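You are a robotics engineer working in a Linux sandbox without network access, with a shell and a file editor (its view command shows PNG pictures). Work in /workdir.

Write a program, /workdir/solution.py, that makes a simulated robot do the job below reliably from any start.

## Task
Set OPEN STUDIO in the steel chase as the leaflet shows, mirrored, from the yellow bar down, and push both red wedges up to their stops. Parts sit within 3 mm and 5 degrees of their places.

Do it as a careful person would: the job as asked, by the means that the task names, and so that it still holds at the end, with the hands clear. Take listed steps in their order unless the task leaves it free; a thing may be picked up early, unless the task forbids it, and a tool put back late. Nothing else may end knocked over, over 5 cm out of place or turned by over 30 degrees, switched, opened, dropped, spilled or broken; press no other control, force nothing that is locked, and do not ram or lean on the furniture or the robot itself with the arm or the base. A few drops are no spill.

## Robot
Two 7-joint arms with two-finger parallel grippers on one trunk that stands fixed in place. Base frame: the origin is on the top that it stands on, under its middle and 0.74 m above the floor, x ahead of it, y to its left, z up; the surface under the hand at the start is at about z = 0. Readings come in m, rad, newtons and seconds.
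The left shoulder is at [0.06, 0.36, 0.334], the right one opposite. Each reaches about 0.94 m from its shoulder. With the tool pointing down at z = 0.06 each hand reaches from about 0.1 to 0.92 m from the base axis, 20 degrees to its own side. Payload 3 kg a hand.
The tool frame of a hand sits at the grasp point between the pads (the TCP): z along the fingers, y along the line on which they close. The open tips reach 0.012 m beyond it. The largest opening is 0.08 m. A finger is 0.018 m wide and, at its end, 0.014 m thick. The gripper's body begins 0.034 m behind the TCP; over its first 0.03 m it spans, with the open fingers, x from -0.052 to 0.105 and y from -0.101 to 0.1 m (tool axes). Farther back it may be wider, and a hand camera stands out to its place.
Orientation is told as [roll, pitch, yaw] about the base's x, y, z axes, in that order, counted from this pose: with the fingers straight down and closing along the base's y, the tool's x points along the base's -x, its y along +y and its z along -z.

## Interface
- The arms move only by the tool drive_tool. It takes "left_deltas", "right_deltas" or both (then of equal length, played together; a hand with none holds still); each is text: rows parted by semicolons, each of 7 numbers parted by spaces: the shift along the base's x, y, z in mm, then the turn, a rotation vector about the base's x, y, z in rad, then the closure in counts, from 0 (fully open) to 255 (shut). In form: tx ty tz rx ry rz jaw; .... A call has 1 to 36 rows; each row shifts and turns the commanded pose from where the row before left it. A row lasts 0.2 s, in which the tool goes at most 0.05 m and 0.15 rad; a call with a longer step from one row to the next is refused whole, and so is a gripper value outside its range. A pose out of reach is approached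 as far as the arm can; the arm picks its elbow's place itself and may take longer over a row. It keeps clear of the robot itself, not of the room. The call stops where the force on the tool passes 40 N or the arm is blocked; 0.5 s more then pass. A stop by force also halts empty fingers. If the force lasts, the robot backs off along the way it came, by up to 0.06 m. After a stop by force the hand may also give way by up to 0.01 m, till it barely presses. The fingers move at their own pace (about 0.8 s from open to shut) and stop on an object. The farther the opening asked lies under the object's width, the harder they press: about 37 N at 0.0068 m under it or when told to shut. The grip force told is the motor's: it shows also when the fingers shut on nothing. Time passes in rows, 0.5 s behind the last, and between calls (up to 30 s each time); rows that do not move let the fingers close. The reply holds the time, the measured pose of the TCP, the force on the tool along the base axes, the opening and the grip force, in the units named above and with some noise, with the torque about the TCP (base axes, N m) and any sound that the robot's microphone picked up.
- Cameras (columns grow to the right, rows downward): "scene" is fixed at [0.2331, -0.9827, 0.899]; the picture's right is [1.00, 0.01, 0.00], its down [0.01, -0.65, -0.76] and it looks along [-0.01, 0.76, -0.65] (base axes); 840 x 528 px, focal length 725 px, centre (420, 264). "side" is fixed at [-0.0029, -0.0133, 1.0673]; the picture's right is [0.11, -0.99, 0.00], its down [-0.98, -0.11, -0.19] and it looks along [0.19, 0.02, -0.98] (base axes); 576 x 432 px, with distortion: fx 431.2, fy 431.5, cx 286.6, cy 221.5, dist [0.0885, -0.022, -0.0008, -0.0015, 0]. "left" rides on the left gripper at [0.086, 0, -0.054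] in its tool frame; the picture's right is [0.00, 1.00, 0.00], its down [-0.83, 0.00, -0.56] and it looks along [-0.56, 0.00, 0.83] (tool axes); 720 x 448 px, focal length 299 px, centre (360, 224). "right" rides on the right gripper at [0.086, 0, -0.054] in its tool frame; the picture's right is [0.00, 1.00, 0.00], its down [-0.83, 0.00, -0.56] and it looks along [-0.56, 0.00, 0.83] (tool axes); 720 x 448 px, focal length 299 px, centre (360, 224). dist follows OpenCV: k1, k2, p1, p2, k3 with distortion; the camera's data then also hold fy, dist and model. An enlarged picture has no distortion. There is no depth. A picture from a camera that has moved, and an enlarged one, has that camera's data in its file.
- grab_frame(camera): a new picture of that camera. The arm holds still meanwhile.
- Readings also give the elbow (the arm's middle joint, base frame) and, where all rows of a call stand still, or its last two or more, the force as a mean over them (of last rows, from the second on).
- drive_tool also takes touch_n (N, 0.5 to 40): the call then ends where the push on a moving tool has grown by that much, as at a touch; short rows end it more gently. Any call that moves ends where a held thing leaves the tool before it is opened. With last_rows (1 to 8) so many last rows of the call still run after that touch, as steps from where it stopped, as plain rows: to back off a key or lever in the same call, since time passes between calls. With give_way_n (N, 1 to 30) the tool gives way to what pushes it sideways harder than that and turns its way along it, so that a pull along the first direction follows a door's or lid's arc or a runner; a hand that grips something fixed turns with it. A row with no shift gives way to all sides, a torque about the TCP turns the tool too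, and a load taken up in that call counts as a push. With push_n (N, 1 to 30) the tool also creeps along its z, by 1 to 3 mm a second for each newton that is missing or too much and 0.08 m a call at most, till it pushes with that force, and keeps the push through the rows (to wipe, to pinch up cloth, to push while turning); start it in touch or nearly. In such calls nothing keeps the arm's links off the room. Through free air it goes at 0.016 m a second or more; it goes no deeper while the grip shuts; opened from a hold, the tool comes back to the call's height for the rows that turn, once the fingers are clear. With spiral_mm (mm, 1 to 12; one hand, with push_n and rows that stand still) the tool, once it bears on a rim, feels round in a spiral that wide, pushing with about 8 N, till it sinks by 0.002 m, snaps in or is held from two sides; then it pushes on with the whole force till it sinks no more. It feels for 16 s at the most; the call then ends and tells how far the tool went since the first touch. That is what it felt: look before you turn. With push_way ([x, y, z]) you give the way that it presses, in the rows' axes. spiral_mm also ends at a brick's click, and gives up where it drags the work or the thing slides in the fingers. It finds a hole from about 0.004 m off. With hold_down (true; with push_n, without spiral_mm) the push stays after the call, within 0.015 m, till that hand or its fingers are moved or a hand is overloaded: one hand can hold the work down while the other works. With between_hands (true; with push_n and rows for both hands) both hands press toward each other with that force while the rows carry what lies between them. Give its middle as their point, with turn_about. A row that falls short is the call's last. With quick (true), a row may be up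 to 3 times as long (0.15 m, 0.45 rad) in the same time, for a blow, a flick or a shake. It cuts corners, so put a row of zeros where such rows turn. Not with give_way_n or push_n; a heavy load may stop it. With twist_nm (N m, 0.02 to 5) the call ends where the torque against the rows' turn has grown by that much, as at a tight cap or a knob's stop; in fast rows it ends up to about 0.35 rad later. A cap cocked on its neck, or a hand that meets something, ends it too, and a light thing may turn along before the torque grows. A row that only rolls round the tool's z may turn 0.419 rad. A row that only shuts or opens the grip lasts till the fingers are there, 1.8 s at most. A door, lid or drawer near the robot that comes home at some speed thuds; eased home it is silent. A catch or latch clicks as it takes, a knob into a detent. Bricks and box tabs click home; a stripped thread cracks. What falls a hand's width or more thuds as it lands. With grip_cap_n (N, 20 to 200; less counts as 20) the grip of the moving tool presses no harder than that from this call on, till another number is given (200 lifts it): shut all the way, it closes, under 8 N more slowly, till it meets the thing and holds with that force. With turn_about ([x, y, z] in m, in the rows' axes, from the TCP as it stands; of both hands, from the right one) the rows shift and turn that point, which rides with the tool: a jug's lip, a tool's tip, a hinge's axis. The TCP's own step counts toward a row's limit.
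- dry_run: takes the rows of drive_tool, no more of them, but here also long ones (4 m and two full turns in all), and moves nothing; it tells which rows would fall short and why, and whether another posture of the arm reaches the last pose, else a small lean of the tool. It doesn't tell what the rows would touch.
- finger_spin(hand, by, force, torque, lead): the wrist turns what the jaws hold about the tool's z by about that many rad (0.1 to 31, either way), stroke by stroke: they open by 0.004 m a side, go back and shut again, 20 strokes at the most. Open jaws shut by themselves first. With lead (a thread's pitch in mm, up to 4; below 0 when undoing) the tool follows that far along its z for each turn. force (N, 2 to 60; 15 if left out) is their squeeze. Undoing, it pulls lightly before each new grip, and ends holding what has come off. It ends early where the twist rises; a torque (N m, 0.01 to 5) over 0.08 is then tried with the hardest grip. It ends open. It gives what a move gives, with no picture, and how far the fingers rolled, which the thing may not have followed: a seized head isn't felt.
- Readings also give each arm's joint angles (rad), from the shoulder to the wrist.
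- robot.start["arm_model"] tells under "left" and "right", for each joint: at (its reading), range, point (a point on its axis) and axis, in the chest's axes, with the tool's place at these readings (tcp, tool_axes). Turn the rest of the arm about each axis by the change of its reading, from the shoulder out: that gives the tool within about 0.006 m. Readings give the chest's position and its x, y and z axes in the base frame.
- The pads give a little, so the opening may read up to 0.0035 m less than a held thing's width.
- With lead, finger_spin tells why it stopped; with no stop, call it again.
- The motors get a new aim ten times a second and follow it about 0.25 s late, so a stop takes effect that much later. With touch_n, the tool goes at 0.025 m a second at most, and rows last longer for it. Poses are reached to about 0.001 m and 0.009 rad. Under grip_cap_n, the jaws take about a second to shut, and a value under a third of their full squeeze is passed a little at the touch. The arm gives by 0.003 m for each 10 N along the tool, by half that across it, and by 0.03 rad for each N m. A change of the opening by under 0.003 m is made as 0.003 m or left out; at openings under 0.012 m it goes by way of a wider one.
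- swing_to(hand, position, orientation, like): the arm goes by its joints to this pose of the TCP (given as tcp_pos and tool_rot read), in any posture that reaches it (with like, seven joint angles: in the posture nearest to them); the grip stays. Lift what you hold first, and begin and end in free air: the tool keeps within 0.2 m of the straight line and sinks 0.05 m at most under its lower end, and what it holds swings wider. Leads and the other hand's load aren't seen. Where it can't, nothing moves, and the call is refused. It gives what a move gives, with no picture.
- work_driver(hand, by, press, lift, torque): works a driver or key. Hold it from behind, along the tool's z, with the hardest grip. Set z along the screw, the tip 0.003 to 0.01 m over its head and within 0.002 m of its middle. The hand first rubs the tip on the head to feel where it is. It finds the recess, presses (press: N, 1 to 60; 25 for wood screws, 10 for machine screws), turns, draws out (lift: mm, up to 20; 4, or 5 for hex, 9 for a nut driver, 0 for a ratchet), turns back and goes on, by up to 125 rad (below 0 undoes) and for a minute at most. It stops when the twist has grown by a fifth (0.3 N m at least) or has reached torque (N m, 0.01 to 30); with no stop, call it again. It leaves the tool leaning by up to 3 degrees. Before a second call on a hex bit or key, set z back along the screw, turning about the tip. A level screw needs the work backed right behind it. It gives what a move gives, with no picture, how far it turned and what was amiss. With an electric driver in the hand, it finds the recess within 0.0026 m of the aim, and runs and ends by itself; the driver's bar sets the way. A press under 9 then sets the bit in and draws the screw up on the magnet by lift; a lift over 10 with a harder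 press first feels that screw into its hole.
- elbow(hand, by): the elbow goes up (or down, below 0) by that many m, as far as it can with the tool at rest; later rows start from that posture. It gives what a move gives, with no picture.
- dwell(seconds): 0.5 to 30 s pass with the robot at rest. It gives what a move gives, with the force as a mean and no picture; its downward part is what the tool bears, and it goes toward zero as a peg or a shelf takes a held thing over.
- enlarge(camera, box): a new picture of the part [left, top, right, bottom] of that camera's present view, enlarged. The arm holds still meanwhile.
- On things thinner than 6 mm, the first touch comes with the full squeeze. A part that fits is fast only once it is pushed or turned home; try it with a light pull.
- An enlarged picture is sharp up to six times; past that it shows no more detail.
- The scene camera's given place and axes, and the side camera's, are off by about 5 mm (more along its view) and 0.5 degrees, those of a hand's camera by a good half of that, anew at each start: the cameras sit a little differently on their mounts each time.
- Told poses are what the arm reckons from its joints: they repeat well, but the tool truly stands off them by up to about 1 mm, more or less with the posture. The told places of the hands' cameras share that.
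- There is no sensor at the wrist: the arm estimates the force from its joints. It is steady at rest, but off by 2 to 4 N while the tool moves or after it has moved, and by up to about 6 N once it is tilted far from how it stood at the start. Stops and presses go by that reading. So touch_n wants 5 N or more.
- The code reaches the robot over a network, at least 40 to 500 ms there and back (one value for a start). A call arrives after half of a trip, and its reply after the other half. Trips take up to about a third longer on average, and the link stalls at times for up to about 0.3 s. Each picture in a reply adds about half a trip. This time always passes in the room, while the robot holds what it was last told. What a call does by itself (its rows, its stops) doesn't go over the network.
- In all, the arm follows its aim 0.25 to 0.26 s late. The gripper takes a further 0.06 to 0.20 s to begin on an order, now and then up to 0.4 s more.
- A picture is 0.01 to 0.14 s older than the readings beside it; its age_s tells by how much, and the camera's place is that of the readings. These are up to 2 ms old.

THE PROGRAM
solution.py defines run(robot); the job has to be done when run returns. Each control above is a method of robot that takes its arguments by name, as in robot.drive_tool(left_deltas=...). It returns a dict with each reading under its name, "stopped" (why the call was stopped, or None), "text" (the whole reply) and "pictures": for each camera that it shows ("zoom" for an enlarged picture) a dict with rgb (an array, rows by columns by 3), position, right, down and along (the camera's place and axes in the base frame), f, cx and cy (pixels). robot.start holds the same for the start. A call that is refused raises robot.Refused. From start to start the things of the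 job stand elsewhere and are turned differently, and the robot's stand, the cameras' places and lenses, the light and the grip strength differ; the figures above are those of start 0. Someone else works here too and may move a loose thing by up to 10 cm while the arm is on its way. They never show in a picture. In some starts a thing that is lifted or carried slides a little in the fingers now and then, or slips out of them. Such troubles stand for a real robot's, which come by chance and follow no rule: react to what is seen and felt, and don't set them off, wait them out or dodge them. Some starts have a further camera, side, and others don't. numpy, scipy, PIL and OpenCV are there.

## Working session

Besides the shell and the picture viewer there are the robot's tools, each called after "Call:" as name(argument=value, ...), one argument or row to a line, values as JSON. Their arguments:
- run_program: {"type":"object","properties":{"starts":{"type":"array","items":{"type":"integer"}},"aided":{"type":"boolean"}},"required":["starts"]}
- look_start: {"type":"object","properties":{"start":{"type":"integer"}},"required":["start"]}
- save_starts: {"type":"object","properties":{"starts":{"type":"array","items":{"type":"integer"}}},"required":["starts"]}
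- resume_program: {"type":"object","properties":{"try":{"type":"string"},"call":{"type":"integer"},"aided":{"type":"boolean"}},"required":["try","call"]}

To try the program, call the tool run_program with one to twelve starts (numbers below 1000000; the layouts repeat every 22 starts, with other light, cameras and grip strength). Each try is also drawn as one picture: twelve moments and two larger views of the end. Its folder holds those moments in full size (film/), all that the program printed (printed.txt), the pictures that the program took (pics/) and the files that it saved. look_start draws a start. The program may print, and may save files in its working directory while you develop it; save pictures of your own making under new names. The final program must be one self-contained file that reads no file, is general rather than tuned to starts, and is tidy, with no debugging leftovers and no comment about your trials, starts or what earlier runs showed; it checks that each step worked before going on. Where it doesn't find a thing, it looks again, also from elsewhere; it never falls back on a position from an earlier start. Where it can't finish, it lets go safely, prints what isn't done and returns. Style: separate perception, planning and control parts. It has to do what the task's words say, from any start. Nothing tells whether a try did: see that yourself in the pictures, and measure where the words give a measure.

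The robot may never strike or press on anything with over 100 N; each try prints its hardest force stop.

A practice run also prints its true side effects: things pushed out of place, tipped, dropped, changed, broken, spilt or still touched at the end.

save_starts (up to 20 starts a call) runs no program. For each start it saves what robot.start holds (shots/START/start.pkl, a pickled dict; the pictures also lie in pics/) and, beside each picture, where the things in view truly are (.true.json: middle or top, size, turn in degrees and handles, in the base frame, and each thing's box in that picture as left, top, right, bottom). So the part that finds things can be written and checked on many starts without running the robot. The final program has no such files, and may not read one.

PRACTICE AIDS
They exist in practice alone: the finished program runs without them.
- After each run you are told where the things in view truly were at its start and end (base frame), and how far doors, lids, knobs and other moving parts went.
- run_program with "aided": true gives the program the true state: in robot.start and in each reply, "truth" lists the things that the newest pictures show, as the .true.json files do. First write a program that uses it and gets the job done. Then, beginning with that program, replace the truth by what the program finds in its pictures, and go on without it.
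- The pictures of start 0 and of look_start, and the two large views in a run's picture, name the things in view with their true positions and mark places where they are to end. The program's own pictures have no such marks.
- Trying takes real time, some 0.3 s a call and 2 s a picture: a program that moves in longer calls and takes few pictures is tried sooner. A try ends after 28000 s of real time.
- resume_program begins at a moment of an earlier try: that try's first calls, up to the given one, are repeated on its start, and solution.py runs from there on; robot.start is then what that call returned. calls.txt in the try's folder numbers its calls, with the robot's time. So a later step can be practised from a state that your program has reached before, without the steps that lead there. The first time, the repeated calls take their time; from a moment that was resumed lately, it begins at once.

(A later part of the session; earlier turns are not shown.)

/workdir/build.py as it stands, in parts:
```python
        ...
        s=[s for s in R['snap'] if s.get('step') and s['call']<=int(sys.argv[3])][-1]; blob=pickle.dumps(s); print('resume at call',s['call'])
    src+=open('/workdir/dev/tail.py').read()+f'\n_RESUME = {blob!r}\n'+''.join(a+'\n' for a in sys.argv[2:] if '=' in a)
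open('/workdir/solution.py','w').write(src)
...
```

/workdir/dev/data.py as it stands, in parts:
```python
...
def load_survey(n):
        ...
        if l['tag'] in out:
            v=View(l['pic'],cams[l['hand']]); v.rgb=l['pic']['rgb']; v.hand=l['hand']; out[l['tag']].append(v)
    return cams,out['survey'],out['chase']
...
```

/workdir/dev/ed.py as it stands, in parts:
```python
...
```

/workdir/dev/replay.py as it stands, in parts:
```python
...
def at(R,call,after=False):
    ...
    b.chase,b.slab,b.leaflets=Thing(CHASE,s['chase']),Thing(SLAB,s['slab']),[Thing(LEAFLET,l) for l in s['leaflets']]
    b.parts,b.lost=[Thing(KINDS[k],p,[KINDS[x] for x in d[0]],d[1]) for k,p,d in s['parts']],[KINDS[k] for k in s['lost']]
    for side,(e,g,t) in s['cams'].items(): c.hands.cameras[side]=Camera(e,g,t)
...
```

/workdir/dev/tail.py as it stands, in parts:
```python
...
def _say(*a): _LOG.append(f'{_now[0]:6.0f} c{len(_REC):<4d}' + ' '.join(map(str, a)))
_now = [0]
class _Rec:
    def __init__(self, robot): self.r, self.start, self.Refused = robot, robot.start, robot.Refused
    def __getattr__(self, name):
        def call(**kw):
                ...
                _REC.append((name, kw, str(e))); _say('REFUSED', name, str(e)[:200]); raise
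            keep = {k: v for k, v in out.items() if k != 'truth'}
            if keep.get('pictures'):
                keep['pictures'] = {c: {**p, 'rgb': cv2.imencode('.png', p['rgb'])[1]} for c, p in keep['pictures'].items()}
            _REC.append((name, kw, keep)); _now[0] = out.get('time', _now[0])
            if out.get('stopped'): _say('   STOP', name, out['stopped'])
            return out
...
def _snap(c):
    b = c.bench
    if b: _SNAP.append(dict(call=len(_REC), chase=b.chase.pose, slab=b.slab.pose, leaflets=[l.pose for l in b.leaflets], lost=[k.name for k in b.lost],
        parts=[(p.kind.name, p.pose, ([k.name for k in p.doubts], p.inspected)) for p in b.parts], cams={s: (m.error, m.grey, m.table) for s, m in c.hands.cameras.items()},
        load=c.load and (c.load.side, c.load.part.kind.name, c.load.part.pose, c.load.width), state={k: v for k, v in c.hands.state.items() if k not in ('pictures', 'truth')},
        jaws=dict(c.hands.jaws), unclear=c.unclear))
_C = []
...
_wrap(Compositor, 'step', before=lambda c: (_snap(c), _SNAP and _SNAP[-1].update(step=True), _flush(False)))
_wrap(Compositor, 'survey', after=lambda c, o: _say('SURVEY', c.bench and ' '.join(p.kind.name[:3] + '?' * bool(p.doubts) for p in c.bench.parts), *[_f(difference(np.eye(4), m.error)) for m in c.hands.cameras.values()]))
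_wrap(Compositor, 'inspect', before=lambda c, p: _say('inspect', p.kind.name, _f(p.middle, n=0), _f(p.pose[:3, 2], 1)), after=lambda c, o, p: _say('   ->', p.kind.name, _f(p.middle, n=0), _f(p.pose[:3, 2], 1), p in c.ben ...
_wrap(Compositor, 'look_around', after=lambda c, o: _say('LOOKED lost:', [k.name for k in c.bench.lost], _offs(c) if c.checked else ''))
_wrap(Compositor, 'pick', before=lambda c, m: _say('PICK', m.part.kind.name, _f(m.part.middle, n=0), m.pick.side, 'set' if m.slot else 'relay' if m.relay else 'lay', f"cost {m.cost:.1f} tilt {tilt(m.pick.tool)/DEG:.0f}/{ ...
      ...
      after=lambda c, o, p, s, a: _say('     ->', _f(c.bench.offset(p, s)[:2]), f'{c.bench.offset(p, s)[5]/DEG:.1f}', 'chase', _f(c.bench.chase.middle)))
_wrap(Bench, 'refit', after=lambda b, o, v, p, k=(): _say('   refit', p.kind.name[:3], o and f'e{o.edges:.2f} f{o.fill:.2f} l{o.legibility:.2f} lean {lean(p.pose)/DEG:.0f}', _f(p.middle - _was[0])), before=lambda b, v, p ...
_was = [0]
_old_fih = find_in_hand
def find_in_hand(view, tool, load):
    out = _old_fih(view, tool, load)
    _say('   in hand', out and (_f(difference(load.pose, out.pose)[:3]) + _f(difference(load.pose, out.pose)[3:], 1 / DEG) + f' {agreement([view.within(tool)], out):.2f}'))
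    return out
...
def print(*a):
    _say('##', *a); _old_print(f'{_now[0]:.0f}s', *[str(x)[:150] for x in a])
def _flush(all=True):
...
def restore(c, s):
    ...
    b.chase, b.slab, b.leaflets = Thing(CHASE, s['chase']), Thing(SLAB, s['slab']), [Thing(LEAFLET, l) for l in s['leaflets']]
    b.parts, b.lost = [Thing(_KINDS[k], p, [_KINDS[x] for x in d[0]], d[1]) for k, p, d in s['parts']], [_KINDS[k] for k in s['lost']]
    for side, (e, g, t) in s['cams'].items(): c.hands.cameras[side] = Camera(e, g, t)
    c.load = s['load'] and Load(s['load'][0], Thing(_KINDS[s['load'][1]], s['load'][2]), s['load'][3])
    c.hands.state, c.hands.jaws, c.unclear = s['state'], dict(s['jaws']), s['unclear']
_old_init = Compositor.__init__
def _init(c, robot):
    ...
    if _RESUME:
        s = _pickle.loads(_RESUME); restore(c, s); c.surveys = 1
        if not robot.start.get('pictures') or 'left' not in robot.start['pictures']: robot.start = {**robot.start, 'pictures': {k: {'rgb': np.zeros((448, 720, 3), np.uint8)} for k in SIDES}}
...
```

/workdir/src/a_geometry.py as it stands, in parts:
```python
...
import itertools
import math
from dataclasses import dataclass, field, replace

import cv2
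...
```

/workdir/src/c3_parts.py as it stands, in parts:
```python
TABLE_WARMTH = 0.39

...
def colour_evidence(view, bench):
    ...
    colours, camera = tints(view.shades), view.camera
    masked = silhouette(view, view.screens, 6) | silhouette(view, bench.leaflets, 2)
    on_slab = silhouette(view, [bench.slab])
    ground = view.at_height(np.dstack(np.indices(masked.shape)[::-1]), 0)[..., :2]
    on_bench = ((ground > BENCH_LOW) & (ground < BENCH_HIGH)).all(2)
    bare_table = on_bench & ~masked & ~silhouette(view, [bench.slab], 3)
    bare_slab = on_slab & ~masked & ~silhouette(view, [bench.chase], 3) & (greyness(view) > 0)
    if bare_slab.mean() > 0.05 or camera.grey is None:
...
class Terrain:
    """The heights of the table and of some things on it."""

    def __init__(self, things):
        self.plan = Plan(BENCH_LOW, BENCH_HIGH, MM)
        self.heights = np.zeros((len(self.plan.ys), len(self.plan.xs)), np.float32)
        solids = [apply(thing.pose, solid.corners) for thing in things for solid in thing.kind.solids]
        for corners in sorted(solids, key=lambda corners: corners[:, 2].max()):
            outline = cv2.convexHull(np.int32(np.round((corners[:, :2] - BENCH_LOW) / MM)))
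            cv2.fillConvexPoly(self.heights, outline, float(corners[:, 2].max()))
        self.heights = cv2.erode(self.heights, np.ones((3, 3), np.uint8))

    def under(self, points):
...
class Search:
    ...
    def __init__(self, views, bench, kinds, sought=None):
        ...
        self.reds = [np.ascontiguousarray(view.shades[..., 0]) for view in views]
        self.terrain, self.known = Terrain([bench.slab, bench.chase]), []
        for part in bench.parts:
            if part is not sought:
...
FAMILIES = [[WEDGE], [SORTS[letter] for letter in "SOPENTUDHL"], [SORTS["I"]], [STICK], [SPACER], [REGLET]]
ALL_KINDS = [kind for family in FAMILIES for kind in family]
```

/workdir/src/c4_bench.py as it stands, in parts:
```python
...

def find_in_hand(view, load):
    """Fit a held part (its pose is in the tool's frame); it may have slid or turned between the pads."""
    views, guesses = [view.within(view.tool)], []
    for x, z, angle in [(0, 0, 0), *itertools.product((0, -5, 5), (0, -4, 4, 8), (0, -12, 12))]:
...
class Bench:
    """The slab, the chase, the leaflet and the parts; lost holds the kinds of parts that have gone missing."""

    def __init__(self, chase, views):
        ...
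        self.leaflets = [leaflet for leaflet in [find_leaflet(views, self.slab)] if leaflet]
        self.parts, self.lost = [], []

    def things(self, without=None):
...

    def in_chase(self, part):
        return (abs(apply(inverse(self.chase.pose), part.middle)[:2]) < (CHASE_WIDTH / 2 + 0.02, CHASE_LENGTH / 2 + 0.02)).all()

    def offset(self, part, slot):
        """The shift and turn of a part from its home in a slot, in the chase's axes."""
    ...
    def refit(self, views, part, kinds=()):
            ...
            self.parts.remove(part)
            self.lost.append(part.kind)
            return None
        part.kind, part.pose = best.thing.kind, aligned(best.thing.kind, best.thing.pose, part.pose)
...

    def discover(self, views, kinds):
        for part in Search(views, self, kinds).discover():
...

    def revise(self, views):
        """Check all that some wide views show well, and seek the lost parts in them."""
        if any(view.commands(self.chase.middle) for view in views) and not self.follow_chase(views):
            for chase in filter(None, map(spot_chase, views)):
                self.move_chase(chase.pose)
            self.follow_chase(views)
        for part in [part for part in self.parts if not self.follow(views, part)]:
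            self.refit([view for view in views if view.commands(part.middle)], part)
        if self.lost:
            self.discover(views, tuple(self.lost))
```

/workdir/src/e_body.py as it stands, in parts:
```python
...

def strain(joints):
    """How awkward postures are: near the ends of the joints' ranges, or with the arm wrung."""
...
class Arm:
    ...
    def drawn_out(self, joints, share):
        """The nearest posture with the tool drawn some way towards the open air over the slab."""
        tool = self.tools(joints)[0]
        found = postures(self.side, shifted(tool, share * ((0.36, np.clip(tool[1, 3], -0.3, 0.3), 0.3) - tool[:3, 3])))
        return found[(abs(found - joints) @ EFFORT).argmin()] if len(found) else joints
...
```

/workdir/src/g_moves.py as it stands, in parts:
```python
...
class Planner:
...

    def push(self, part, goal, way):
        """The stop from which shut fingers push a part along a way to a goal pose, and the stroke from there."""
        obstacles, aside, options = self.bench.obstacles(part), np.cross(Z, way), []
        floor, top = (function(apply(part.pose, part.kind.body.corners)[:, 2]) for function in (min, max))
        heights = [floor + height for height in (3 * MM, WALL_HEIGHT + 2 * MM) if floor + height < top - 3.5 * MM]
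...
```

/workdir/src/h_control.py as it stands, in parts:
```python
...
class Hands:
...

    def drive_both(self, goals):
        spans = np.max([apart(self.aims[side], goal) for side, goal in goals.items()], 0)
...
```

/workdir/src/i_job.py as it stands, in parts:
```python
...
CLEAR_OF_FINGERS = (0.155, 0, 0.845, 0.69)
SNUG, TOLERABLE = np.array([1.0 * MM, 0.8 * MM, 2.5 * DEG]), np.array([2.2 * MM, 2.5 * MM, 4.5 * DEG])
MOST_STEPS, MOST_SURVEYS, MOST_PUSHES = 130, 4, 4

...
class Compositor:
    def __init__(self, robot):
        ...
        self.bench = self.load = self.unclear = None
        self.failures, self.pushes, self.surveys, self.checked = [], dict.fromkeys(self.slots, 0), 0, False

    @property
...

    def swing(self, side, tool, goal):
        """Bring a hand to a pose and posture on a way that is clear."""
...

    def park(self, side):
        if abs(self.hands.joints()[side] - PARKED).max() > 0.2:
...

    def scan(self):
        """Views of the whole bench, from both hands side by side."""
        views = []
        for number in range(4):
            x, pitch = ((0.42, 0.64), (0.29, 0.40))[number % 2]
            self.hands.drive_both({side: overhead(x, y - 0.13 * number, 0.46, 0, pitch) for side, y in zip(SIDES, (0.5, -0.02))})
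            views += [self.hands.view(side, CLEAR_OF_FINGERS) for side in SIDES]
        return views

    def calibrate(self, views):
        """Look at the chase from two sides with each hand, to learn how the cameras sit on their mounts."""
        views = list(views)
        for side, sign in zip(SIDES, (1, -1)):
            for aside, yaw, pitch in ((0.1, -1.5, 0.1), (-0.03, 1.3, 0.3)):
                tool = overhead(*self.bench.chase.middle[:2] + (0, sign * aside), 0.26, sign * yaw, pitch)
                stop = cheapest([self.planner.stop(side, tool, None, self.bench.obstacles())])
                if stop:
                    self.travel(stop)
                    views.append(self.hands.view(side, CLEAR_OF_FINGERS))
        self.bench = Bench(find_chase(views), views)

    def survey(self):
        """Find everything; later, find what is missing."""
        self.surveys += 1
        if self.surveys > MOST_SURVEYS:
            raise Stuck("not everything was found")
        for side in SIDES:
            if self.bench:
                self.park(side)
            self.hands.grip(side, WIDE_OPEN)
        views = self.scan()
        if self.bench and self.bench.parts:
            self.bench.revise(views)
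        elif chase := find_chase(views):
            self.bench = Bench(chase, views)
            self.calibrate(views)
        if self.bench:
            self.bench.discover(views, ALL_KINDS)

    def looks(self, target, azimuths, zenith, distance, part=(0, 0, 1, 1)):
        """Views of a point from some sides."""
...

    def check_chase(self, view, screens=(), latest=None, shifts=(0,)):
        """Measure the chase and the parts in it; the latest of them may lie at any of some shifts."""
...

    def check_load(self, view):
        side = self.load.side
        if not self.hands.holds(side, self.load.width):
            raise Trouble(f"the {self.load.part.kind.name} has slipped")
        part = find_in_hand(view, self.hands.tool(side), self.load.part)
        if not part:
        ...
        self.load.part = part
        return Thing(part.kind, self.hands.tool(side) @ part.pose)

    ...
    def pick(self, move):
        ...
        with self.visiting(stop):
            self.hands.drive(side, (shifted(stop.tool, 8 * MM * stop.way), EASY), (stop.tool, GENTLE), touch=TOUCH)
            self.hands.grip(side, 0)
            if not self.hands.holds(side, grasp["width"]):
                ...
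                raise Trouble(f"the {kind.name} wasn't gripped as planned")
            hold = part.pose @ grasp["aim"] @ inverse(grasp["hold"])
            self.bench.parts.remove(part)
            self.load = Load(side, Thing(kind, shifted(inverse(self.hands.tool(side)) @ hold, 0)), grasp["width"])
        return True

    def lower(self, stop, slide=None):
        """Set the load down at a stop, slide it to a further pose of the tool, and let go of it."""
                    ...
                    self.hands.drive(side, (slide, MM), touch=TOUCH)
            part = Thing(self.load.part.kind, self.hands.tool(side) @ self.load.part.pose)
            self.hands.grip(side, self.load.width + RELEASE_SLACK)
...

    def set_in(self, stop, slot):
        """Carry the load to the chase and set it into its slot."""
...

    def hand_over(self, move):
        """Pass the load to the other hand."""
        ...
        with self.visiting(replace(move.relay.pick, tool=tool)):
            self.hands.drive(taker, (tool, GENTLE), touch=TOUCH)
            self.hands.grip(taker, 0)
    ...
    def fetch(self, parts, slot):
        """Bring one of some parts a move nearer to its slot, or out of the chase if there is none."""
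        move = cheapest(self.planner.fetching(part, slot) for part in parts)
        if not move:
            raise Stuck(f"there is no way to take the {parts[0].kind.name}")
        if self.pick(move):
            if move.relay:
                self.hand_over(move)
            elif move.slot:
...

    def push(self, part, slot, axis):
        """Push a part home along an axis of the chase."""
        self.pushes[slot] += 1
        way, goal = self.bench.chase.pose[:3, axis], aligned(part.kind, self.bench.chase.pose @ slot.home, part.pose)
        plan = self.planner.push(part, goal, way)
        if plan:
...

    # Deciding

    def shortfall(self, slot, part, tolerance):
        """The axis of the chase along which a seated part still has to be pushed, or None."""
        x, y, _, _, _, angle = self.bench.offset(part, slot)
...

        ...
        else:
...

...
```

```bash
cd /workdir; cat > /tmp/e2.py <<'E'
import sys; sys.path.insert(0,'/workdir/dev')
from ed import edit, between
edit('a_geometry.py',("import math\nfrom dataclasses","import math\nfrom collections import Counter\nfrom dataclasses"))
edit('c3_parts.py',
('''    masked = silhouette(view, view.screens, 6) | silhouette(view, bench.leaflets, 2)
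    on_slab = silhouette(view, [bench.slab])
    ground = view.at_height(np.dstack(np.indices(masked.shape)[::-1]), 0)[..., :2]
    on_bench = ((ground > BENCH_LOW) & (ground < BENCH_HIGH)).all(2)
    bare_table = on_bench & ~masked & ~silhouette(view, [bench.slab], 3)
''','''    ground = view.at_height(np.dstack(np.indices(colours.shape[:2])[::-1]), 0)
    on_bench = ((ground[..., 0] > BENCH_LOW[0]) & (ground[..., 0] < BENCH_HIGH[0]) & (abs(ground[..., 1] - bench.slab.middle[1]) < TABLE_REACH)
                & (unit(view.eye - ground)[..., 2] > math.cos(66 * DEG)))
    masked = ~on_bench | silhouette(view, view.screens, 6) | silhouette(view, bench.leaflets, 2)
    on_slab, bare_table = silhouette(view, [bench.slab]), ~masked & ~silhouette(view, [bench.slab], 3)
'''),
("TABLE_WARMTH = 0.39","TABLE_WARMTH, TABLE_REACH = 0.39, 0.57"),
('''    """The heights of the table and of some things on it."""

    def __init__(self, things):
        self.plan = Plan(BENCH_LOW, BENCH_HIGH, MM)
        self.heights = np.zeros((len(self.plan.ys), len(self.plan.xs)), np.float32)
        solids = [apply(thing.pose, solid.corners) for thing in things for solid in thing.kind.solids]
        for corners in sorted(solids, key=lambda corners: corners[:, 2].max()):
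            outline = cv2.convexHull(np.int32(np.round((corners[:, :2] - BENCH_LOW) / MM)))
            cv2.fillConvexPoly(self.heights, outline, float(corners[:, 2].max()))
        self.heights = cv2.erode(self.heights, np.ones((3, 3), np.uint8))
''','''    """The heights of the table and of some things on it; parts count as a little smaller than they are."""

    def __init__(self, things, parts=()):
        self.heights = np.maximum(self.relief(things, 1), self.relief(parts, 3))

    @staticmethod
    def relief(things, shrinkage):
        heights = np.zeros(np.int32(np.subtract(BENCH_HIGH, BENCH_LOW) / MM)[::-1], np.float32)
        solids = [apply(thing.pose, solid.corners) for thing in things for solid in thing.kind.solids]
        for corners in sorted(solids, key=lambda corners: corners[:, 2].max()):
            outline = cv2.convexHull(np.int32(np.round((corners[:, :2] - BENCH_LOW) / MM)))
            cv2.fillConvexPoly(heights, outline, float(corners[:, 2].max()))
        return cv2.erode(heights, np.ones((2 * shrinkage + 1,) * 2, np.uint8))
'''),
('''        self.terrain, self.known = Terrain([bench.slab, bench.chase]), []
''','''        self.known = []
        self.terrain = Terrain([bench.slab, bench.chase], [part for part in bench.parts if part is not sought and bench.in_chase(part)])
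'''),
('''ALL_KINDS = [kind for family in FAMILIES for kind in family]''','''ALL_KINDS = [kind for family in FAMILIES for kind in family]
STOCK = Counter([slot.kind for slot in forme()] + [SORTS["H"], SORTS["L"]])'''),
)
edit('c4_bench.py',
('''    """The slab, the chase, the leaflet and the parts; lost holds the kinds of parts that have gone missing."""''','''    """The slab, the chase, the leaflet and the parts."""'''),
("        self.parts, self.lost = [], []\n","        self.parts = []\n"),
('''    def in_chase(self, part):''','''    def missing(self):
        """The kinds of the parts that aren't accounted for."""
        return tuple(STOCK - Counter(part.kind for part in self.parts if not part.doubts))

    def doubtful(self):
        """The parts that want a closer look: they were read unsurely, or there are too many of their kind."""
        surplus = Counter(part.kind for part in self.parts) - STOCK
        return ([part for part in self.parts if part.doubts]
                or [part for part in self.parts if part.kind in surplus and not part.inspected and not self.in_chase(part)])

    def in_chase(self, part):'''),
("            self.lost.append(part.kind)\n",""),
)
between('c4_bench.py','    def discover(self',None,'''    def revise(self, views):
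        """Check all that some wide views show well, and seek the missing parts in them."""
        if any(view.commands(self.chase.middle) for view in views) and not self.follow_chase(views):
            for chase in filter(None, map(spot_chase, views)):
                self.move_chase(chase.pose)
            self.follow_chase(views)
        unseen = [part for part in self.parts if not self.follow(views, part)]
        unseen = [part for part in unseen if not self.refit([view for view in views if view.commands(part.middle)], part)]
        if self.missing():
            self.parts += Search(views, self, self.missing()).discover()
        self.parts += [part for part in unseen if part.kind in self.missing() and self.follow(views, part)]
''')
edit('h_control.py',
('''    def drive_both(self''','''    def feel(self, side, leeway, *legs, touch=TOUCH):
        """Drive on until a touch.  It is a trouble if that comes early, and again at a second try."""
        for last_try in (False, True):
            try:
                return self.drive(side, *legs, touch=touch)
            except Blocked:
                if apart(self.tool(side), legs[-1][0])[0] < leeway:
                    return None
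                if last_try:
                    raise
                legs = legs[-1:]

    def drive_both(self'''))
between('g_moves.py','    def push(self, part, goal, way):','        floor, top =','''    def push(self, part, slot, axis):
        """The stop from which shut fingers push a part home along an axis of the chase, and the stroke from there."""
        way, goal = self.bench.chase.pose[:3, axis], self.bench.home(part, slot)
        obstacles, aside, options = self.bench.obstacles(part), np.cross(Z, way), []
''')
edit('c4_bench.py',('''    def offset(self, part, slot):''','''    def home(self, part, slot):
        return aligned(part.kind, self.chase.pose @ slot.home, part.pose)

    def offset(self, part, slot):'''))

edit('i_job.py',
("SNUG, TOLERABLE = np.array([1.0 * MM, 0.8 * MM, 2.5 * DEG]), np.array([2.2 * MM, 2.5 * MM, 4.5 * DEG])\nMOST_STEPS, MOST_SURVEYS, MOST_PUSHES = 130, 4, 4",
 "SNUG, TOLERABLE = np.array([1.8 * MM, 0.9 * MM, 2.5 * DEG]), np.array([4 * MM, 2.2 * MM, 4 * DEG])\nMOST_IDLE_STEPS, MOST_SEARCHES, MOST_PUSHES = 45, 6, 4"),
('''        self.failures, self.pushes, self.surveys, self.checked = [], dict.fromkeys(self.slots, 0), 0, False
''','''        self.failures, self.pushes, self.detours = [], Counter(), Counter()
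        self.searches, self.glances, self.checked = 0, 0, False
'''))
between('i_job.py','    def swing(self, side, tool, goal):','    def park(self','''    def arm(self, side):
        joints = self.hands.joints()
        return Arm(side, joints[side], joints[other(side)])

    def swing(self, side, tool, goal):
        """Bring a hand to a pose and posture on a way that is clear."""
        arm, load = self.arm(side), self.load.part if self.load and self.load.side == side else None
        surroundings = self.bench.obstacles(), self.hands.opening(side), load
        if abs(goal - arm.joints) @ EFFORT < 0.1 and apart(self.hands.tool(side), tool)[0] < 0.1 \\
                and arm.passes(np.linspace(arm.joints, goal, 12), *surroundings):
            return self.hands.drive(side, (tool, FAST))
        route = arm.route(goal, *surroundings)
        if not route:
            here = self.hands.tool(side)
            self.hands.drive(side, (shifted(here, max(0.0, 0.2 - here[2, 3]) * Z), FAST), (shifted(here, to_open_air(here)), FAST))
            route = self.arm(side).route(goal, *surroundings)
        if not route:
            raise OutOfReach(f"there is no clear way for the {side} hand")
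        for via in route:
            end = tool if via is goal else arm.tools(via)[0]
            try:
                self.hands.swing(side, end, via)
            except Refused:
                way = arm.tools(np.linspace(self.hands.joints()[side], via, 12))
                self.hands.drive(side, *[(frame, FAST) for frame in (*way[1:-1], end)])

''')
edit('e_body.py',('''        found = postures(self.side, shifted(tool, share * ((0.36, np.clip(tool[1, 3], -0.3, 0.3), 0.3) - tool[:3, 3])))''','''        found = postures(self.side, shifted(tool, share * to_open_air(tool)))'''),
('''        """The nearest posture with the tool drawn some way towards the open air over the slab."""''','''        """The nearest posture with the tool drawn some way towards the open air."""'''),
('''def strain(joints):''','''def to_open_air(tool):
    """The shift that takes a tool well above the slab, away from the robot and the leaflet."""
    return (0.36, np.clip(tool[1, 3], -0.3, 0.3), 0.3) - tool[:3, 3]


def strain(joints):'''))
between('i_job.py','    def scan(self):','    def check_chase(self','''    def scan(self):
        """Views of the whole bench, from both hands side by side."""
        for side in SIDES:
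            if self.bench:
                self.park(side)
            self.hands.grip(side, WIDE_OPEN)
        views = []
        for number in range(4):
            x, pitch = ((0.42, 0.64), (0.29, 0.40))[(number + self.searches // 2) % 2]
            self.hands.drive_both({side: overhead(x, y - 0.13 * number, 0.46, 0, pitch) for side, y in zip(SIDES, (0.5, -0.02))})
            views += [self.hands.view(side, CLEAR_OF_FINGERS) for side in SIDES]
        return views

    def look(self, target, azimuth, zenith, distance, part=(0, 0, 1, 1)):
        """A list that holds a view of a point from about some direction, if a hand can get there."""
        for _ in range(3):
            with contextlib.suppress(Trouble):
                if stop := self.planner.outlook(target, azimuth, zenith, distance):
                    self.travel(stop)
                    self.hands.grip(stop.side, WIDE_OPEN)
                    return [self.hands.view(stop.side, part)]
        return []

    def calibrate(self, views):
        """Look at the chase from two sides with each hand, to learn how the cameras sit on their mounts."""
        views = list(views)
        for side, sign in zip(SIDES, (1, -1)):
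            for aside, yaw, pitch in ((0.1, -1.5, 0.1), (-0.03, 1.3, 0.3)):
                tool = overhead(*self.bench.chase.middle[:2] + (0, sign * aside), 0.26, sign * yaw, pitch)
                with contextlib.suppress(Trouble):
                    if stop := cheapest([self.planner.stop(side, tool, None, self.bench.obstacles())]):
                        self.travel(stop)
                        views.append(self.hands.view(side, CLEAR_OF_FINGERS))
        self.bench = Bench(find_chase(views) or self.bench.chase, views)

    def search(self):
        """Find what is missing: by turns from high above and from nearby, each time from another side."""
        self.searches += 1
        if self.searches > MOST_SEARCHES:
            raise Stuck("not everything was found")
        if self.bench and self.searches % 2 == 0:
            views = [view for y in self.bench.slab.middle[1] + np.array([0.36, 0.12, -0.12, -0.36])
                     for view in self.look(np.array([0.3, y, 0]), self.searches * 60 * DEG, 15 * DEG, 0.33)]
        else:
            views = self.scan()
        if not self.bench and (chase := find_chase(views)):
            self.bench = Bench(chase, views)
            self.calibrate(views)
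        if self.bench and views:
            self.bench.revise(views)

    def look_around(self):
        """After a trouble, see anew what lies near the place of it."""
        target, swerve = np.append(self.unclear[:2], SLAB_TOP), (0, 35, -35)[self.glances % 3]
        self.unclear, self.glances = None, self.glances + 1
        if views := [view for azimuth in (70, -70) for view in self.look(target, (azimuth + swerve) * DEG, 25 * DEG, 0.27)]:
            self.bench.revise(views)

    def inspect(self, part):
        """Read a part from two sides, since its face may not point up."""
        axis = part.pose[:3, 1] if abs(part.pose[2, 1]) < 0.7 else part.pose[:3, 0]
        views = [view for aside in (90 * DEG, -90 * DEG)
                 for view in self.look(part.middle, heading(axis) + aside, 42 * DEG, 0.17, (0.2, 0.2, 0.8, 0.8))]
        if views and not self.bench.refit(views, part, part.doubts or ALL_KINDS):
            self.unclear = part.middle
        part.doubts, part.inspected = (), True

''')
edit('i_job.py',
("find_in_hand(view, self.hands.tool(side), self.load.part)","find_in_hand(view, self.load.part)"),
("self.hands.drive(side, (shifted(stop.tool, 8 * MM * stop.way), EASY), (stop.tool, GENTLE), touch=TOUCH)\n            self.hands.grip(side, 0)",
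 "self.hands.feel(side, 2 * MM, (shifted(stop.tool, 8 * MM * stop.way), EASY), (stop.tool, GENTLE))\n            self.hands.grip(side, 0)"),
('''            hold = part.pose @ grasp["aim"] @ inverse(grasp["hold"])
''','''            gripped = stop.tool @ inverse(grasp["hold"])
'''),
("Thing(kind, shifted(inverse(self.hands.tool(side)) @ hold, 0))","Thing(kind, inverse(self.hands.tool(side)) @ gripped)"),
)
between('i_job.py','    def lower(self, stop','            part = Thing(self.load.part.kind, self.hands.tool(side) @ self.load.part.pose)','''    def lower(self, stop, leeway, further=()):
        """Set the load down at a stop, move it through further poses of the tool, and let go of it."""
        side = stop.side
        with self.visiting(stop):
            self.hands.feel(side, leeway, (shifted(stop.tool, 27 * MM * stop.way), EASY), (stop.tool, GENTLE))
            for tool in further:
                self.hands.feel(side, leeway, (tool, 0.75 * GENTLE))
            self.check_grip()
''')
edit('i_job.py',('''    def check_load(self, view):
        side = self.load.side
        if not self.hands.holds(side, self.load.width):
            raise Trouble(f"the {self.load.part.kind.name} has slipped")
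''','''    def check_grip(self):
        if not self.hands.holds(self.load.side, self.load.width):
            raise Trouble(f"the {self.load.part.kind.name} has slipped")

    def check_load(self, view):
        """Measure how the load sits in the hand, and tell where it is."""
        self.check_grip()
'''),("        return Thing(part.kind, self.hands.tool(side) @ part.pose)","        return Thing(part.kind, view.tool @ part.pose)"))
between('i_job.py','    def set_in(self','    def hand_over(self','''    def path_in(self, stop, slot):
        """Look at the load and the chase, and tell the poses of the tool that set the one into the other."""
        view = self.hands.view(stop.side)
        held = self.check_load(view)
        self.check_chase(view, [held])
        obstacles = self.bench.obstacles()
        places = self.planner.slot_places(slot, obstacles)
        if not places:
            raise Trouble(f"there is no room for the {slot.kind.name}")
        tools = np.array([shifted(aligned(slot.kind, place, held.pose), 0.3 * MM * Z) @ inverse(self.load.part.pose) for place in places])
        if obstacles.hand_room(tools, self.load.width + RELEASE_SLACK).min() < 0 or apart(tools[0], stop.tool)[1] > 25 * DEG:
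            raise Trouble(f"the {slot.kind.name} sits badly in the hand")
        return tools

    def set_in(self, stop, slot):
        """Carry the load to the chase and set it into its slot; where it catches, try a little to either side."""
        self.unclear = self.bench.chase.middle
        self.travel(stop)
        for aside in (0, -0.9 * MM, 0.9 * MM):
            first, *further = shifted(self.path_in(stop, slot), aside * self.bench.chase.pose[:3, int(slot.kind is WEDGE)])
            with contextlib.suppress(Blocked):
                part = self.lower(replace(stop, tool=first), 4 * MM, further)
                self.pushes[slot], self.failures = 0, []
                return self.check_chase(self.hands.view(stop.side), latest=part)
        raise Trouble(f"the {slot.kind.name} doesn't go in")

    def lay_down(self, stop):
        """Carry the load to an open place and lay it there."""
        place, self.unclear = stop.tool @ self.load.part.pose, stop.tool[:3, 3]
        self.travel(stop)
        self.check_grip()
        with contextlib.suppress(Trouble):
            self.check_load(self.hands.view(stop.side))
        tool = place @ inverse(self.load.part.pose)
        if self.bench.obstacles().hand_room(tool[None], self.load.width + RELEASE_SLACK)[0] < 0.5 * MM:
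            raise Trouble(f"the {self.load.part.kind.name} sits badly in the hand")
        part = self.lower(replace(stop, tool=shifted(tool, 0.3 * MM * Z)), 12 * MM)
        if not self.bench.refit([self.hands.view(stop.side)], part):
            raise Trouble(f"the {part.kind.name} isn't where it was laid")

''')
edit('i_job.py',
("            self.hands.drive(taker, (tool, GENTLE), touch=TOUCH)","            self.hands.feel(taker, 2 * MM, (tool, GENTLE))"),
("self.planner.fetching(part, slot) for part in parts","self.planner.fetching(part, slot, self.detours[part.kind]) for part in parts"),
('''        if self.pick(move):
''','''        if self.pick(move):
            self.detours[move.part.kind] += bool(move.detour)
'''))
between('i_job.py','    def push(self, part, slot, axis):','    # Deciding','''    def let_go(self):
        """As a last resort, lower the load where it is until it touches, and open the hand."""
        side, tool = self.load.side, self.hands.tool(self.load.side)
        with contextlib.suppress(Trouble):
            self.hands.drive(side, (shifted(tool, -tool[2, 3] * Z), GENTLE), touch=TOUCH)
        self.hands.grip(side, self.load.width + RELEASE_SLACK)
        self.load = None
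        self.hands.drive(side, (tool, FAST / 2))

    def push(self, part, slot, axis):
        """Push a part home along an axis of the chase; the stroke is measured from right above its start."""
        self.pushes[slot] += 1
        for measured in (False, True):
            if not (plan := self.planner.push(part, slot, axis)):
                return
            (stop, stroke), self.unclear = plan, part.middle
            self.hands.grip(stop.side, 0)
            self.travel(stop)
            if not measured:
                self.check_chase(self.hands.view(stop.side))
                self.unclear = None
        way, goal, end = unit(stroke), self.bench.home(part, slot), shifted(stop.tool, stroke)
        with self.visiting(stop):
            self.hands.feel(stop.side, 1.5 * MM, (shifted(stop.tool, 8 * MM * Z), EASY), (stop.tool, GENTLE))
            with contextlib.suppress(Blocked):
                self.hands.feel(stop.side, 3 * MM, (shifted(end, -3 * MM * way), EASY), (end, MM), touch=TOUCH + 2)
            self.hands.drive(stop.side, (shifted(self.hands.tool(stop.side), -PUSH_GAP * way), EASY))
        run = (goal[:3, 3] - part.middle) @ way
        part.pose = pose(part.middle + run * way, goal[:3, :3])
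        self.check_chase(self.hands.view(stop.side), latest=part, shifts=[-back * way for back in np.arange(0, abs(run) + 2 * MM, 2.5 * MM)])
        self.unclear = None

''')
between('i_job.py','    def shortfall(self',None,'''    def shortfall(self, slot, part, tolerance):
        """The axis of the chase along which a seated part still has to be pushed, or None."""
        x, y, _, _, _, angle = self.bench.offset(part, slot)
        if slot.kind is WEDGE:
            return 0 if -x > tolerance[1] else None
        if -y > tolerance[1] or abs(angle) > tolerance[2]:
            return 1
        return 0 if slot.packed and -x > tolerance[0] else None

    def seated(self):
        return [self.bench.seated(slot) for slot in self.slots] if self.bench else [None] * len(self.slots)

    def fill(self, slot):
        """Bring the part for an empty slot nearer to it, after clearing the chase of strays."""
        seated = self.seated()
        loose = [part for part in self.bench.parts if part not in seated]
        strays = [part for part in loose if self.bench.in_chase(part)]
        parts = [part for part in strays or loose if part.kind is slot.kind]
        if parts:
            self.fetch(parts, slot)
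        elif strays:
            self.fetch(strays, None)
        else:
            self.search()

    def compose(self):
        """Work on the first slot that isn't in order; False if they all are."""
        seated = self.seated()
        for number, (slot, part) in enumerate(zip(self.slots, seated)):
            if not part:
                self.checked = False
                self.fill(slot)
                return True
            fresh = self.pushes[slot] < 2 and not any(seated[number + 1:])
            axis = self.shortfall(slot, part, SNUG if fresh else TOLERABLE)
            if axis is not None and self.pushes[slot] < MOST_PUSHES:
                self.checked = False
                self.push(part, slot, axis)
                return True
        return False

    def step(self):
        """Do the next thing that needs doing; False when nothing is left."""
        if self.load and not self.hands.holds(self.load.side, self.load.width):
            self.unclear, self.load = self.hands.tool(self.load.side)[:3, 3], None
        if not self.bench:
            self.search()
        elif self.load:
            self.put_aside()
        elif self.unclear is not None:
            self.look_around()
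        elif doubtful := self.bench.doubtful():
            self.inspect(doubtful[0])
        elif self.bench.missing() and self.searches < 2:
            self.search()
        else:
            self.searches *= bool(self.bench.missing())
            if not self.compose():
                if self.checked:
                    return False
                self.unclear, self.checked = self.bench.chase.middle, True
        return True

    def work(self):
        most_seated = idle_steps = 0
        while idle_steps < MOST_IDLE_STEPS:
            try:
                if not self.step():
                    return
            except Trouble as trouble:
                print(f"Trouble: {trouble}; trying again.")
            count = sum(map(bool, self.seated()))
            most_seated, idle_steps = max(count, most_seated), 0 if count > most_seated else idle_steps + 1
        raise Stuck("the work doesn't get on")

    def finish(self):
        """Let go safely, take the hands clear and tell what isn't done."""
        for release in (self.put_aside, self.let_go):
            with contextlib.suppress(Trouble, Stuck):
                if self.load and self.hands.holds(self.load.side, self.load.width):
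                    release()
        for side in SIDES if self.bench else ():
            with contextlib.suppress(Trouble):
                self.park(side)
        undone = [slot.kind.name for slot, part in zip(self.slots, self.seated())
                  if not part or self.shortfall(slot, part, TOLERABLE) is not None]
        print(f"Not in place: {', '.join(undone)}." if undone else "OPEN STUDIO is set and both wedges are at their stops.")


def run(robot):
    compositor = Compositor(robot)
    try:
        compositor.work()
    except Stuck as reason:
        print(f"Giving up: {reason}.")
    compositor.finish()
''')
E
python3 /tmp/e2.py; cat dev/mod.py dev/t_show.py dev/t_detect.py; python3 build.py final
```

```text
import glob,os,sys,types
ROOT='/workdir'
def source(upto='z'):
    return '\n'.join(open(f).read() for f in sorted(glob.glob(ROOT+'/src/*.py')) if os.path.basename(f)[0]<=upto)
for f in sorted(glob.glob(ROOT+'/src/*.py')):
    exec(compile(open(f).read(),f,'exec'),globals())
import sys; sys.path.insert(0,'/workdir/dev')
from t_detect import *
KINDS={k.name:k for k in [*SORTS.values(),SPACER,REGLET,WEDGE,STICK]}
def found(n): return [Thing(KINDS[a],b) for a,b in pickle.load(open(f'/workdir/dev/found{n}.pkl','rb'))]
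if __name__=='__main__':
    ims=[]
    for a in sys.argv[1:]:
        n,name=a.split(':'); n=int(n); S,b=bench_of(n)
        for t in found(n):
            if t.kind.name.startswith(name):
                vs=sorted([v for v in S if v.shows(t.middle,15)],key=lambda v:math.dist(v.eye,t.middle))[:3]
                row=[draw(v,[t],4,crop=t.middle,size=max(0.035,t.kind.size.max()*0.6)) for v in vs]
                ims+=row+[row[0]*0]*(3-len(row))
    mont(ims,'/workdir/pics/a.png',6)
import sys; sys.path.insert(0,'/workdir/dev')
from data import *
import types
cv2.setNumThreads(1)
def same(a,b): return a.kind is b.kind and min(apart(a.pose@s,b.pose)[1] for s in a.kind.symmetries)<0.4
def R(f): return next(r for r in f.readings if r.thing is f)
def q(f): r=R(f); return f"s{r.edges:.2f} f{r.fill:.2f} l{r.legibility:.2f}"
def compare(n,found):
    msgs=[]; left=list(found)
    for t in truth(n):
        k=kind_of(t['name']); f=min(left,key=lambda f:math.dist(f.middle,t['centre']),default=None)
        if f is None or math.dist(f.middle,t['centre'])>0.015: msgs.append(f"MISS {k.name} {t['centre']} t{t['tilt']}"); continue
        left.remove(f); tilt=np.arccos(np.clip(f.pose[2,2],-1,1))/DEG
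        if len(k.symmetries)==4: tilt=min(tilt,180-tilt)
        m=180 if len(k.symmetries)>1 else 360; dy=(heading(f.pose[:,0])/DEG-t['yaw']+m/2)%m-m/2
        e=math.dist(f.middle,t['centre'])*1000
        r=getattr(f,'readings',None); mar=R(f).merit-max((x.merit for x in r if not same(x.thing,f)),default=0)
        if f.kind is not k or e>3.5 or abs(tilt-t['tilt'])>5 or (t['tilt']<60 and abs(dy)>5): msgs.append(f"BAD {k.name}->{f.kind.name} e{e:.1f} t{t['tilt']}/{tilt:.0f} dy{dy:.0f} m{mar:.2f} {q(f)}")
    if sorted(f.kind.name for f in left)!=['H','L']: msgs+=[f"+{f.kind.name}"+('' if f.kind.name in 'HL' else f" {f.middle*1000} {q(f)}") for f in left]
    return msgs
def bench_of(n):
    cams,S,C,ch,slab=calibrated(n); lf=pickle.load(open('/workdir/dev/cal.pkl','rb'))[n]['leaflet']
    return S,types.SimpleNamespace(slab=slab,chase=ch,leaflets=[Thing(LEAFLET,lf)])
def one(n):
    S,bench=bench_of(n); t0=time.time()
    found=Search(S,bench,[]).discover()
    pickle.dump([(f.kind.name,f.pose) for f in found],open(f'/workdir/dev/found{n}.pkl','wb'))
    if len(sys.argv)==2: mont([draw(v,found,2) for v in (S[2],S[3])],'/workdir/pics/a.png',1)
    return f"{n} {time.time()-t0:.0f}s min s{min(R(f).edges for f in found):.2f} f{min(R(f).fill for f in found):.2f} "+'; '.join(compare(n,found))
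if __name__=='__main__':
    import multiprocessing as mp
    with mp.Pool(2) as p:
        for r in p.imap(one,[int(a) for a in sys.argv[1:]] or range(22)): print(r,flush=True)
2350 lines
```

```bash
cd /workdir; python3 - <<'E'
import json,glob
j=json.load(open('shots/13/pics/000_scene.true.json'))
print(j.keys())
for k in j:
    if k!='things': print(k,str(j[k])[:900])
print(j['things'][0]); print([t['name'] for t in j['things']])
E
cat runs/015_start13/printed.txt | tail -5; tail -3 runs/015_start13/trace.txt | cut -c1-700; tail -3 runs/015_start13/calls.txt | cut -c1-200
```

```text
dict_keys(['time_s', 'things'])
time_s 0.0
{'name': 'spacing block', 'centre': [0.273, -0.094, 0.021], 'size': [0.022, 0.05, 0.017], 'yaw': -155.0, 'tilt': 0, 'foot_top_z': [0.012, 0.029], 'box': [457, 228, 471, 251]}
['spacing block', 'letter o sort', 'letter p sort', 'letter e sort', 'letter n sort', 'spacing block', 'letter s sort', 'letter t sort', 'letter u sort', 'letter d sort', 'letter i sort', 'letter o sort', 'reglet strip', 'stepped foot stick', 'quoin wedge', 'quoin wedge']
650s Trouble: a swing of the left arm was refused: it found no way there; nothing moved; trying again.
678s Trouble: the left hand was stopped: stopped in row 9 (left hand): the force on the tool changed by as much as was asked; the commanded pose now lies o
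746s Trouble: there is no clear way for the right hand; trying again.
823s Trouble: the right hand was stopped: stopped in row 8 (right hand): the force on the tool changed by as much as was asked; the commanded pose now lies
950s OPEN STUDIO is set and both wedges are at their stops.
   947 c586 LOOKED lost: [] sp[-0.6 0.1]-0.1 O[-0.7 -0.0]-0.3 P[-0.5 -0.1]-0.1 E[-0.6 -0.1]-0.2 N[-1.1 -0.1]0.2 sp[-1.2 -0.1]-0.3 re[-1.1 0.5]-0.1 S[-0.4 -0.3]0.1 T[-0.6 -0.3]0.0 U[-0.7 -0.4]-0.1 D[-0.8 -0.4]0.1 I[-0.9 -0.2]-0.3 O[-0.6 -0.3]0.1 fo[-0.2 -0.3]0.1 we[-0.2 -0.3]0.0 we[-1.2 -0.3]-0.2
   950 c587 ## OPEN STUDIO is set and both wedges are at their stops.
   950 c587 END sp[-0.6 0.1]-0.1 O[-0.7 -0.0]-0.3 P[-0.5 -0.1]-0.1 E[-0.6 -0.1]-0.2 N[-1.1 -0.1]0.2 sp[-1.2 -0.1]-0.3 re[-1.1 0.5]-0.1 S[-0.4 -0.3]0.1 T[-0.6 -0.3]0.0 U[-0.7 -0.4]-0.1 D[-0.8 -0.4]0.1 I[-0.9 -0.2]-0.3 O[-0.6 -0.3]0.1 fo[-0.2 -0.3]0.1 we[-0.2 -0.3]0.0 we[-1.2 -0.3]-0.2 chase [295.3 59.9 15.8]
584 946.9 s swing_to
585 947.0 s enlarge
586 949.7 s swing_to
```

```bash
cd /workdir; cat > /tmp/e3.py <<'E'
import sys; sys.path.insert(0,'/workdir/dev')
from ed import edit, between
edit('dev/tail.py',
("            keep = {k: v for k, v in out.items() if k != 'truth'}\n","            keep = dict(out)\n            if out.get('truth') and out.get('pictures'): _TRUTH[:] = out['truth']['things'] if isinstance(out['truth'], dict) else out['truth']\n"),
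("_now = [0]\n","""_now, _TRUTH = [0], []
def _true(p):
    if not _TRUTH: return ''
    t = min(_TRUTH, key=lambda t: math.dist(t['centre'], p.middle))
    return f"| true {t['name'][:8]} {_f(p.middle - t['centre'], n=0)} t{t['tilt']}"
"""),
("_say('   STOP', name, out['stopped'])","_say('   STOP', name, out['stopped'].replace('the force on the tool changed by as much as was asked', 'touch').split(';')[0], 'of', len(str(kw.get('left_deltas') or kw.get('right_deltas')).split(';')))"),
(" lost=[k.name for k in b.lost],",""),
("_wrap(Compositor, 'survey', after=lambda c, o: _say('SURVEY',","_wrap(Compositor, 'search', after=lambda c, o: _say('SEARCH',"),
("_say('LOOKED lost:', [k.name for k in c.bench.lost],","_say('LOOKED missing:', [k.name for k in c.bench.missing()], [(p.kind.name[:3], _f(p.middle, n=0), _f(p.pose[:3, 2], 1)) for p in c.bench.parts if p.doubts or c.bench.in_chase(p) and p not in c.seated()],"),
("_f(p.middle - _was[0])), before","_f(p.middle - _was[0]), _true(p)), before"),
("""def find_in_hand(view, tool, load):
    out = _old_fih(view, tool, load)""","""def find_in_hand(view, load):
    out = _old_fih(view, load)"""),
("view.within(tool)","view.within(view.tool)"),
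("    b.parts, b.lost = [Thing(_KINDS[k], p, [_KINDS[x] for x in d[0]], d[1]) for k, p, d in s['parts']], [_KINDS[k] for k in s['lost']]","    b.parts = [Thing(_KINDS[k], p, [_KINDS[x] for x in d[0]], d[1]) for k, p, d in s['parts']]"),
("    c.hands.state, c.hands.jaws, c.unclear = s['state'], dict(s['jaws']), s['unclear']","    c.hands.state, c.hands.jaws, c.unclear, c.hands.aims = s['state'], dict(s['jaws']), s['unclear'], dict(s['aims'])"),
("jaws=dict(c.hands.jaws), unclear","jaws=dict(c.hands.jaws), aims=dict(c.hands.aims), unclear"),
("restore(c, s); c.surveys = 1","restore(c, s); c.searches = 0"),
("    _say('##', *a); _old_print(f'{_now[0]:.0f}s', *[str(x)[:150] for x in a])","""    text = ' '.join(map(str, a)).replace('the force on the tool changed by as much as was asked', 'touch')
    _say('##', text); _PRINTS.append(text)
    if not text.startswith('Trouble') or len(_PRINTS) < 3: _old_print(f'{_now[0]:.0f}s', text[:110], f'({len(_PRINTS)})')
_PRINTS = []"""),
)
edit('dev/replay.py',
("    b.parts,b.lost=[Thing(KINDS[k],p,[KINDS[x] for x in d[0]],d[1]) for k,p,d in s['parts']],[KINDS[k] for k in s['lost']]","    b.parts=[Thing(KINDS[k],p,[KINDS[x] for x in d[0]],d[1]) for k,p,d in s['parts']]"))
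edit('dev/data.py',("v=View(l['pic'],cams[l['hand']]);","v=View(l['pic'],cams[l['hand']],np.array(l['tool'])[:3,3] if np.ndim(l['tool'])==2 else np.array(l['tool'][0]),0.08);"))
E
python3 /tmp/e3.py; python3 - <<'E'
import pickle
L=pickle.load(open('/workdir/runs/009_start0/log.pkl','rb')); print([ (l['tag'],l['hand']) for l in L]); print(L[0]['tool'])
E
```

```text
Traceback (most recent call last):
  File "<stdin>", line 2, in <module>
KeyError: 'hand'
```

```bash
cd /workdir; python3 - <<'E'
import pickle
L=pickle.load(open('/workdir/runs/009_start0/log.pkl','rb')); print([ (l['tag'],l.get('hand')) for l in L]); print([l['tool'] for l in L if 'tool' in l][0])
E
cat > dev/t_detect.py <<'E'
import sys; sys.path.insert(0,'/workdir/dev')
from data import *
cv2.setNumThreads(1)
def compare(n,found):
    msgs=[]; left=list(found)
    for t in truth(n):
        k=kind_of(t['name']); f=min(left,key=lambda f:math.dist(f.middle,t['centre']),default=None)
        if f is None or math.dist(f.middle,t['centre'])>0.015: msgs.append(f"MISS {k.name} {t['centre']} t{t['tilt']}"); continue
        left.remove(f); tilt=np.arccos(np.clip(f.pose[2,2],-1,1))/DEG
        if len(k.symmetries)==4: tilt=min(tilt,180-tilt)
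        m=180 if len(k.symmetries)>1 else 360; dy=(heading(f.pose[:,0])/DEG-t['yaw']+m/2)%m-m/2
        e=math.dist(f.middle,t['centre'])*1000
        if f.kind is not k or e>4.5 or abs(tilt-t['tilt'])>5 or (t['tilt']<60 and abs(dy)>5): msgs.append(f"BAD {k.name}->{f.kind.name}{'?'*bool(f.doubts)} e{e:.1f} t{t['tilt']}/{tilt:.0f} dy{dy:.0f}")
    if sorted(f.kind.name for f in left)!=['H','L']: msgs+=[f"+{f.kind.name}{'?'*bool(f.doubts)}"+('' if f.kind.name in 'HL' else f" {f.middle*1000}") for f in left]
    return msgs
def bench_of(n):
    cams,S,C=load_survey(n)
    return S,Bench(find_chase(S+C),S+C)
def one(n):
    S,b=bench_of(n); t0=time.time()
    b.revise(S); found=b.parts
    pickle.dump(dict(parts=[(f.kind.name,f.pose) for f in found],chase=b.chase.pose,slab=b.slab.pose,leaflets=[l.pose for l in b.leaflets]),open(f'/workdir/dev/found{n}.pkl','wb'))
    if len(sys.argv)==2: mont([draw(v,found,2) for v in (S[2],S[3])],'/workdir/pics/a.png',1)
    return f"{n} {time.time()-t0:.0f}s ?{sum(bool(f.doubts) for f in found)} "+'; '.join(compare(n,found))
if __name__=='__main__':
    import multiprocessing as mp
    with mp.Pool(2) as p:
        for r in p.imap(one,[int(a) for a in sys.argv[1:]] or range(22)): print(r,flush=True)
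E
```

```text
[('t', None), ('survey', 'left'), ('survey', 'right'), ('t', None), ('survey', 'left'), ('survey', 'right'), ('t', None), ('survey', 'left'), ('survey', 'right'), ('t', None), ('survey', 'left'), ('survey', 'right'), ('t', None), ('chase', 'left'), ('t', None), ('chase', 'left'), ('t', None), ('chase', 'right'), ('t', None), ('chase', 'right')]
[[-8.02692552e-01 -5.96392948e-04 -5.96392749e-01  4.57200000e-01]
 [ 0.00000000e+00  9.99999500e-01 -9.99999833e-04  5.00000000e-01]
 [ 5.96393047e-01 -8.02692418e-04 -8.02692151e-01  3.65400000e-01]
 [ 0.00000000e+00  0.00000000e+00  0.00000000e+00  1.00000000e+00]]
```

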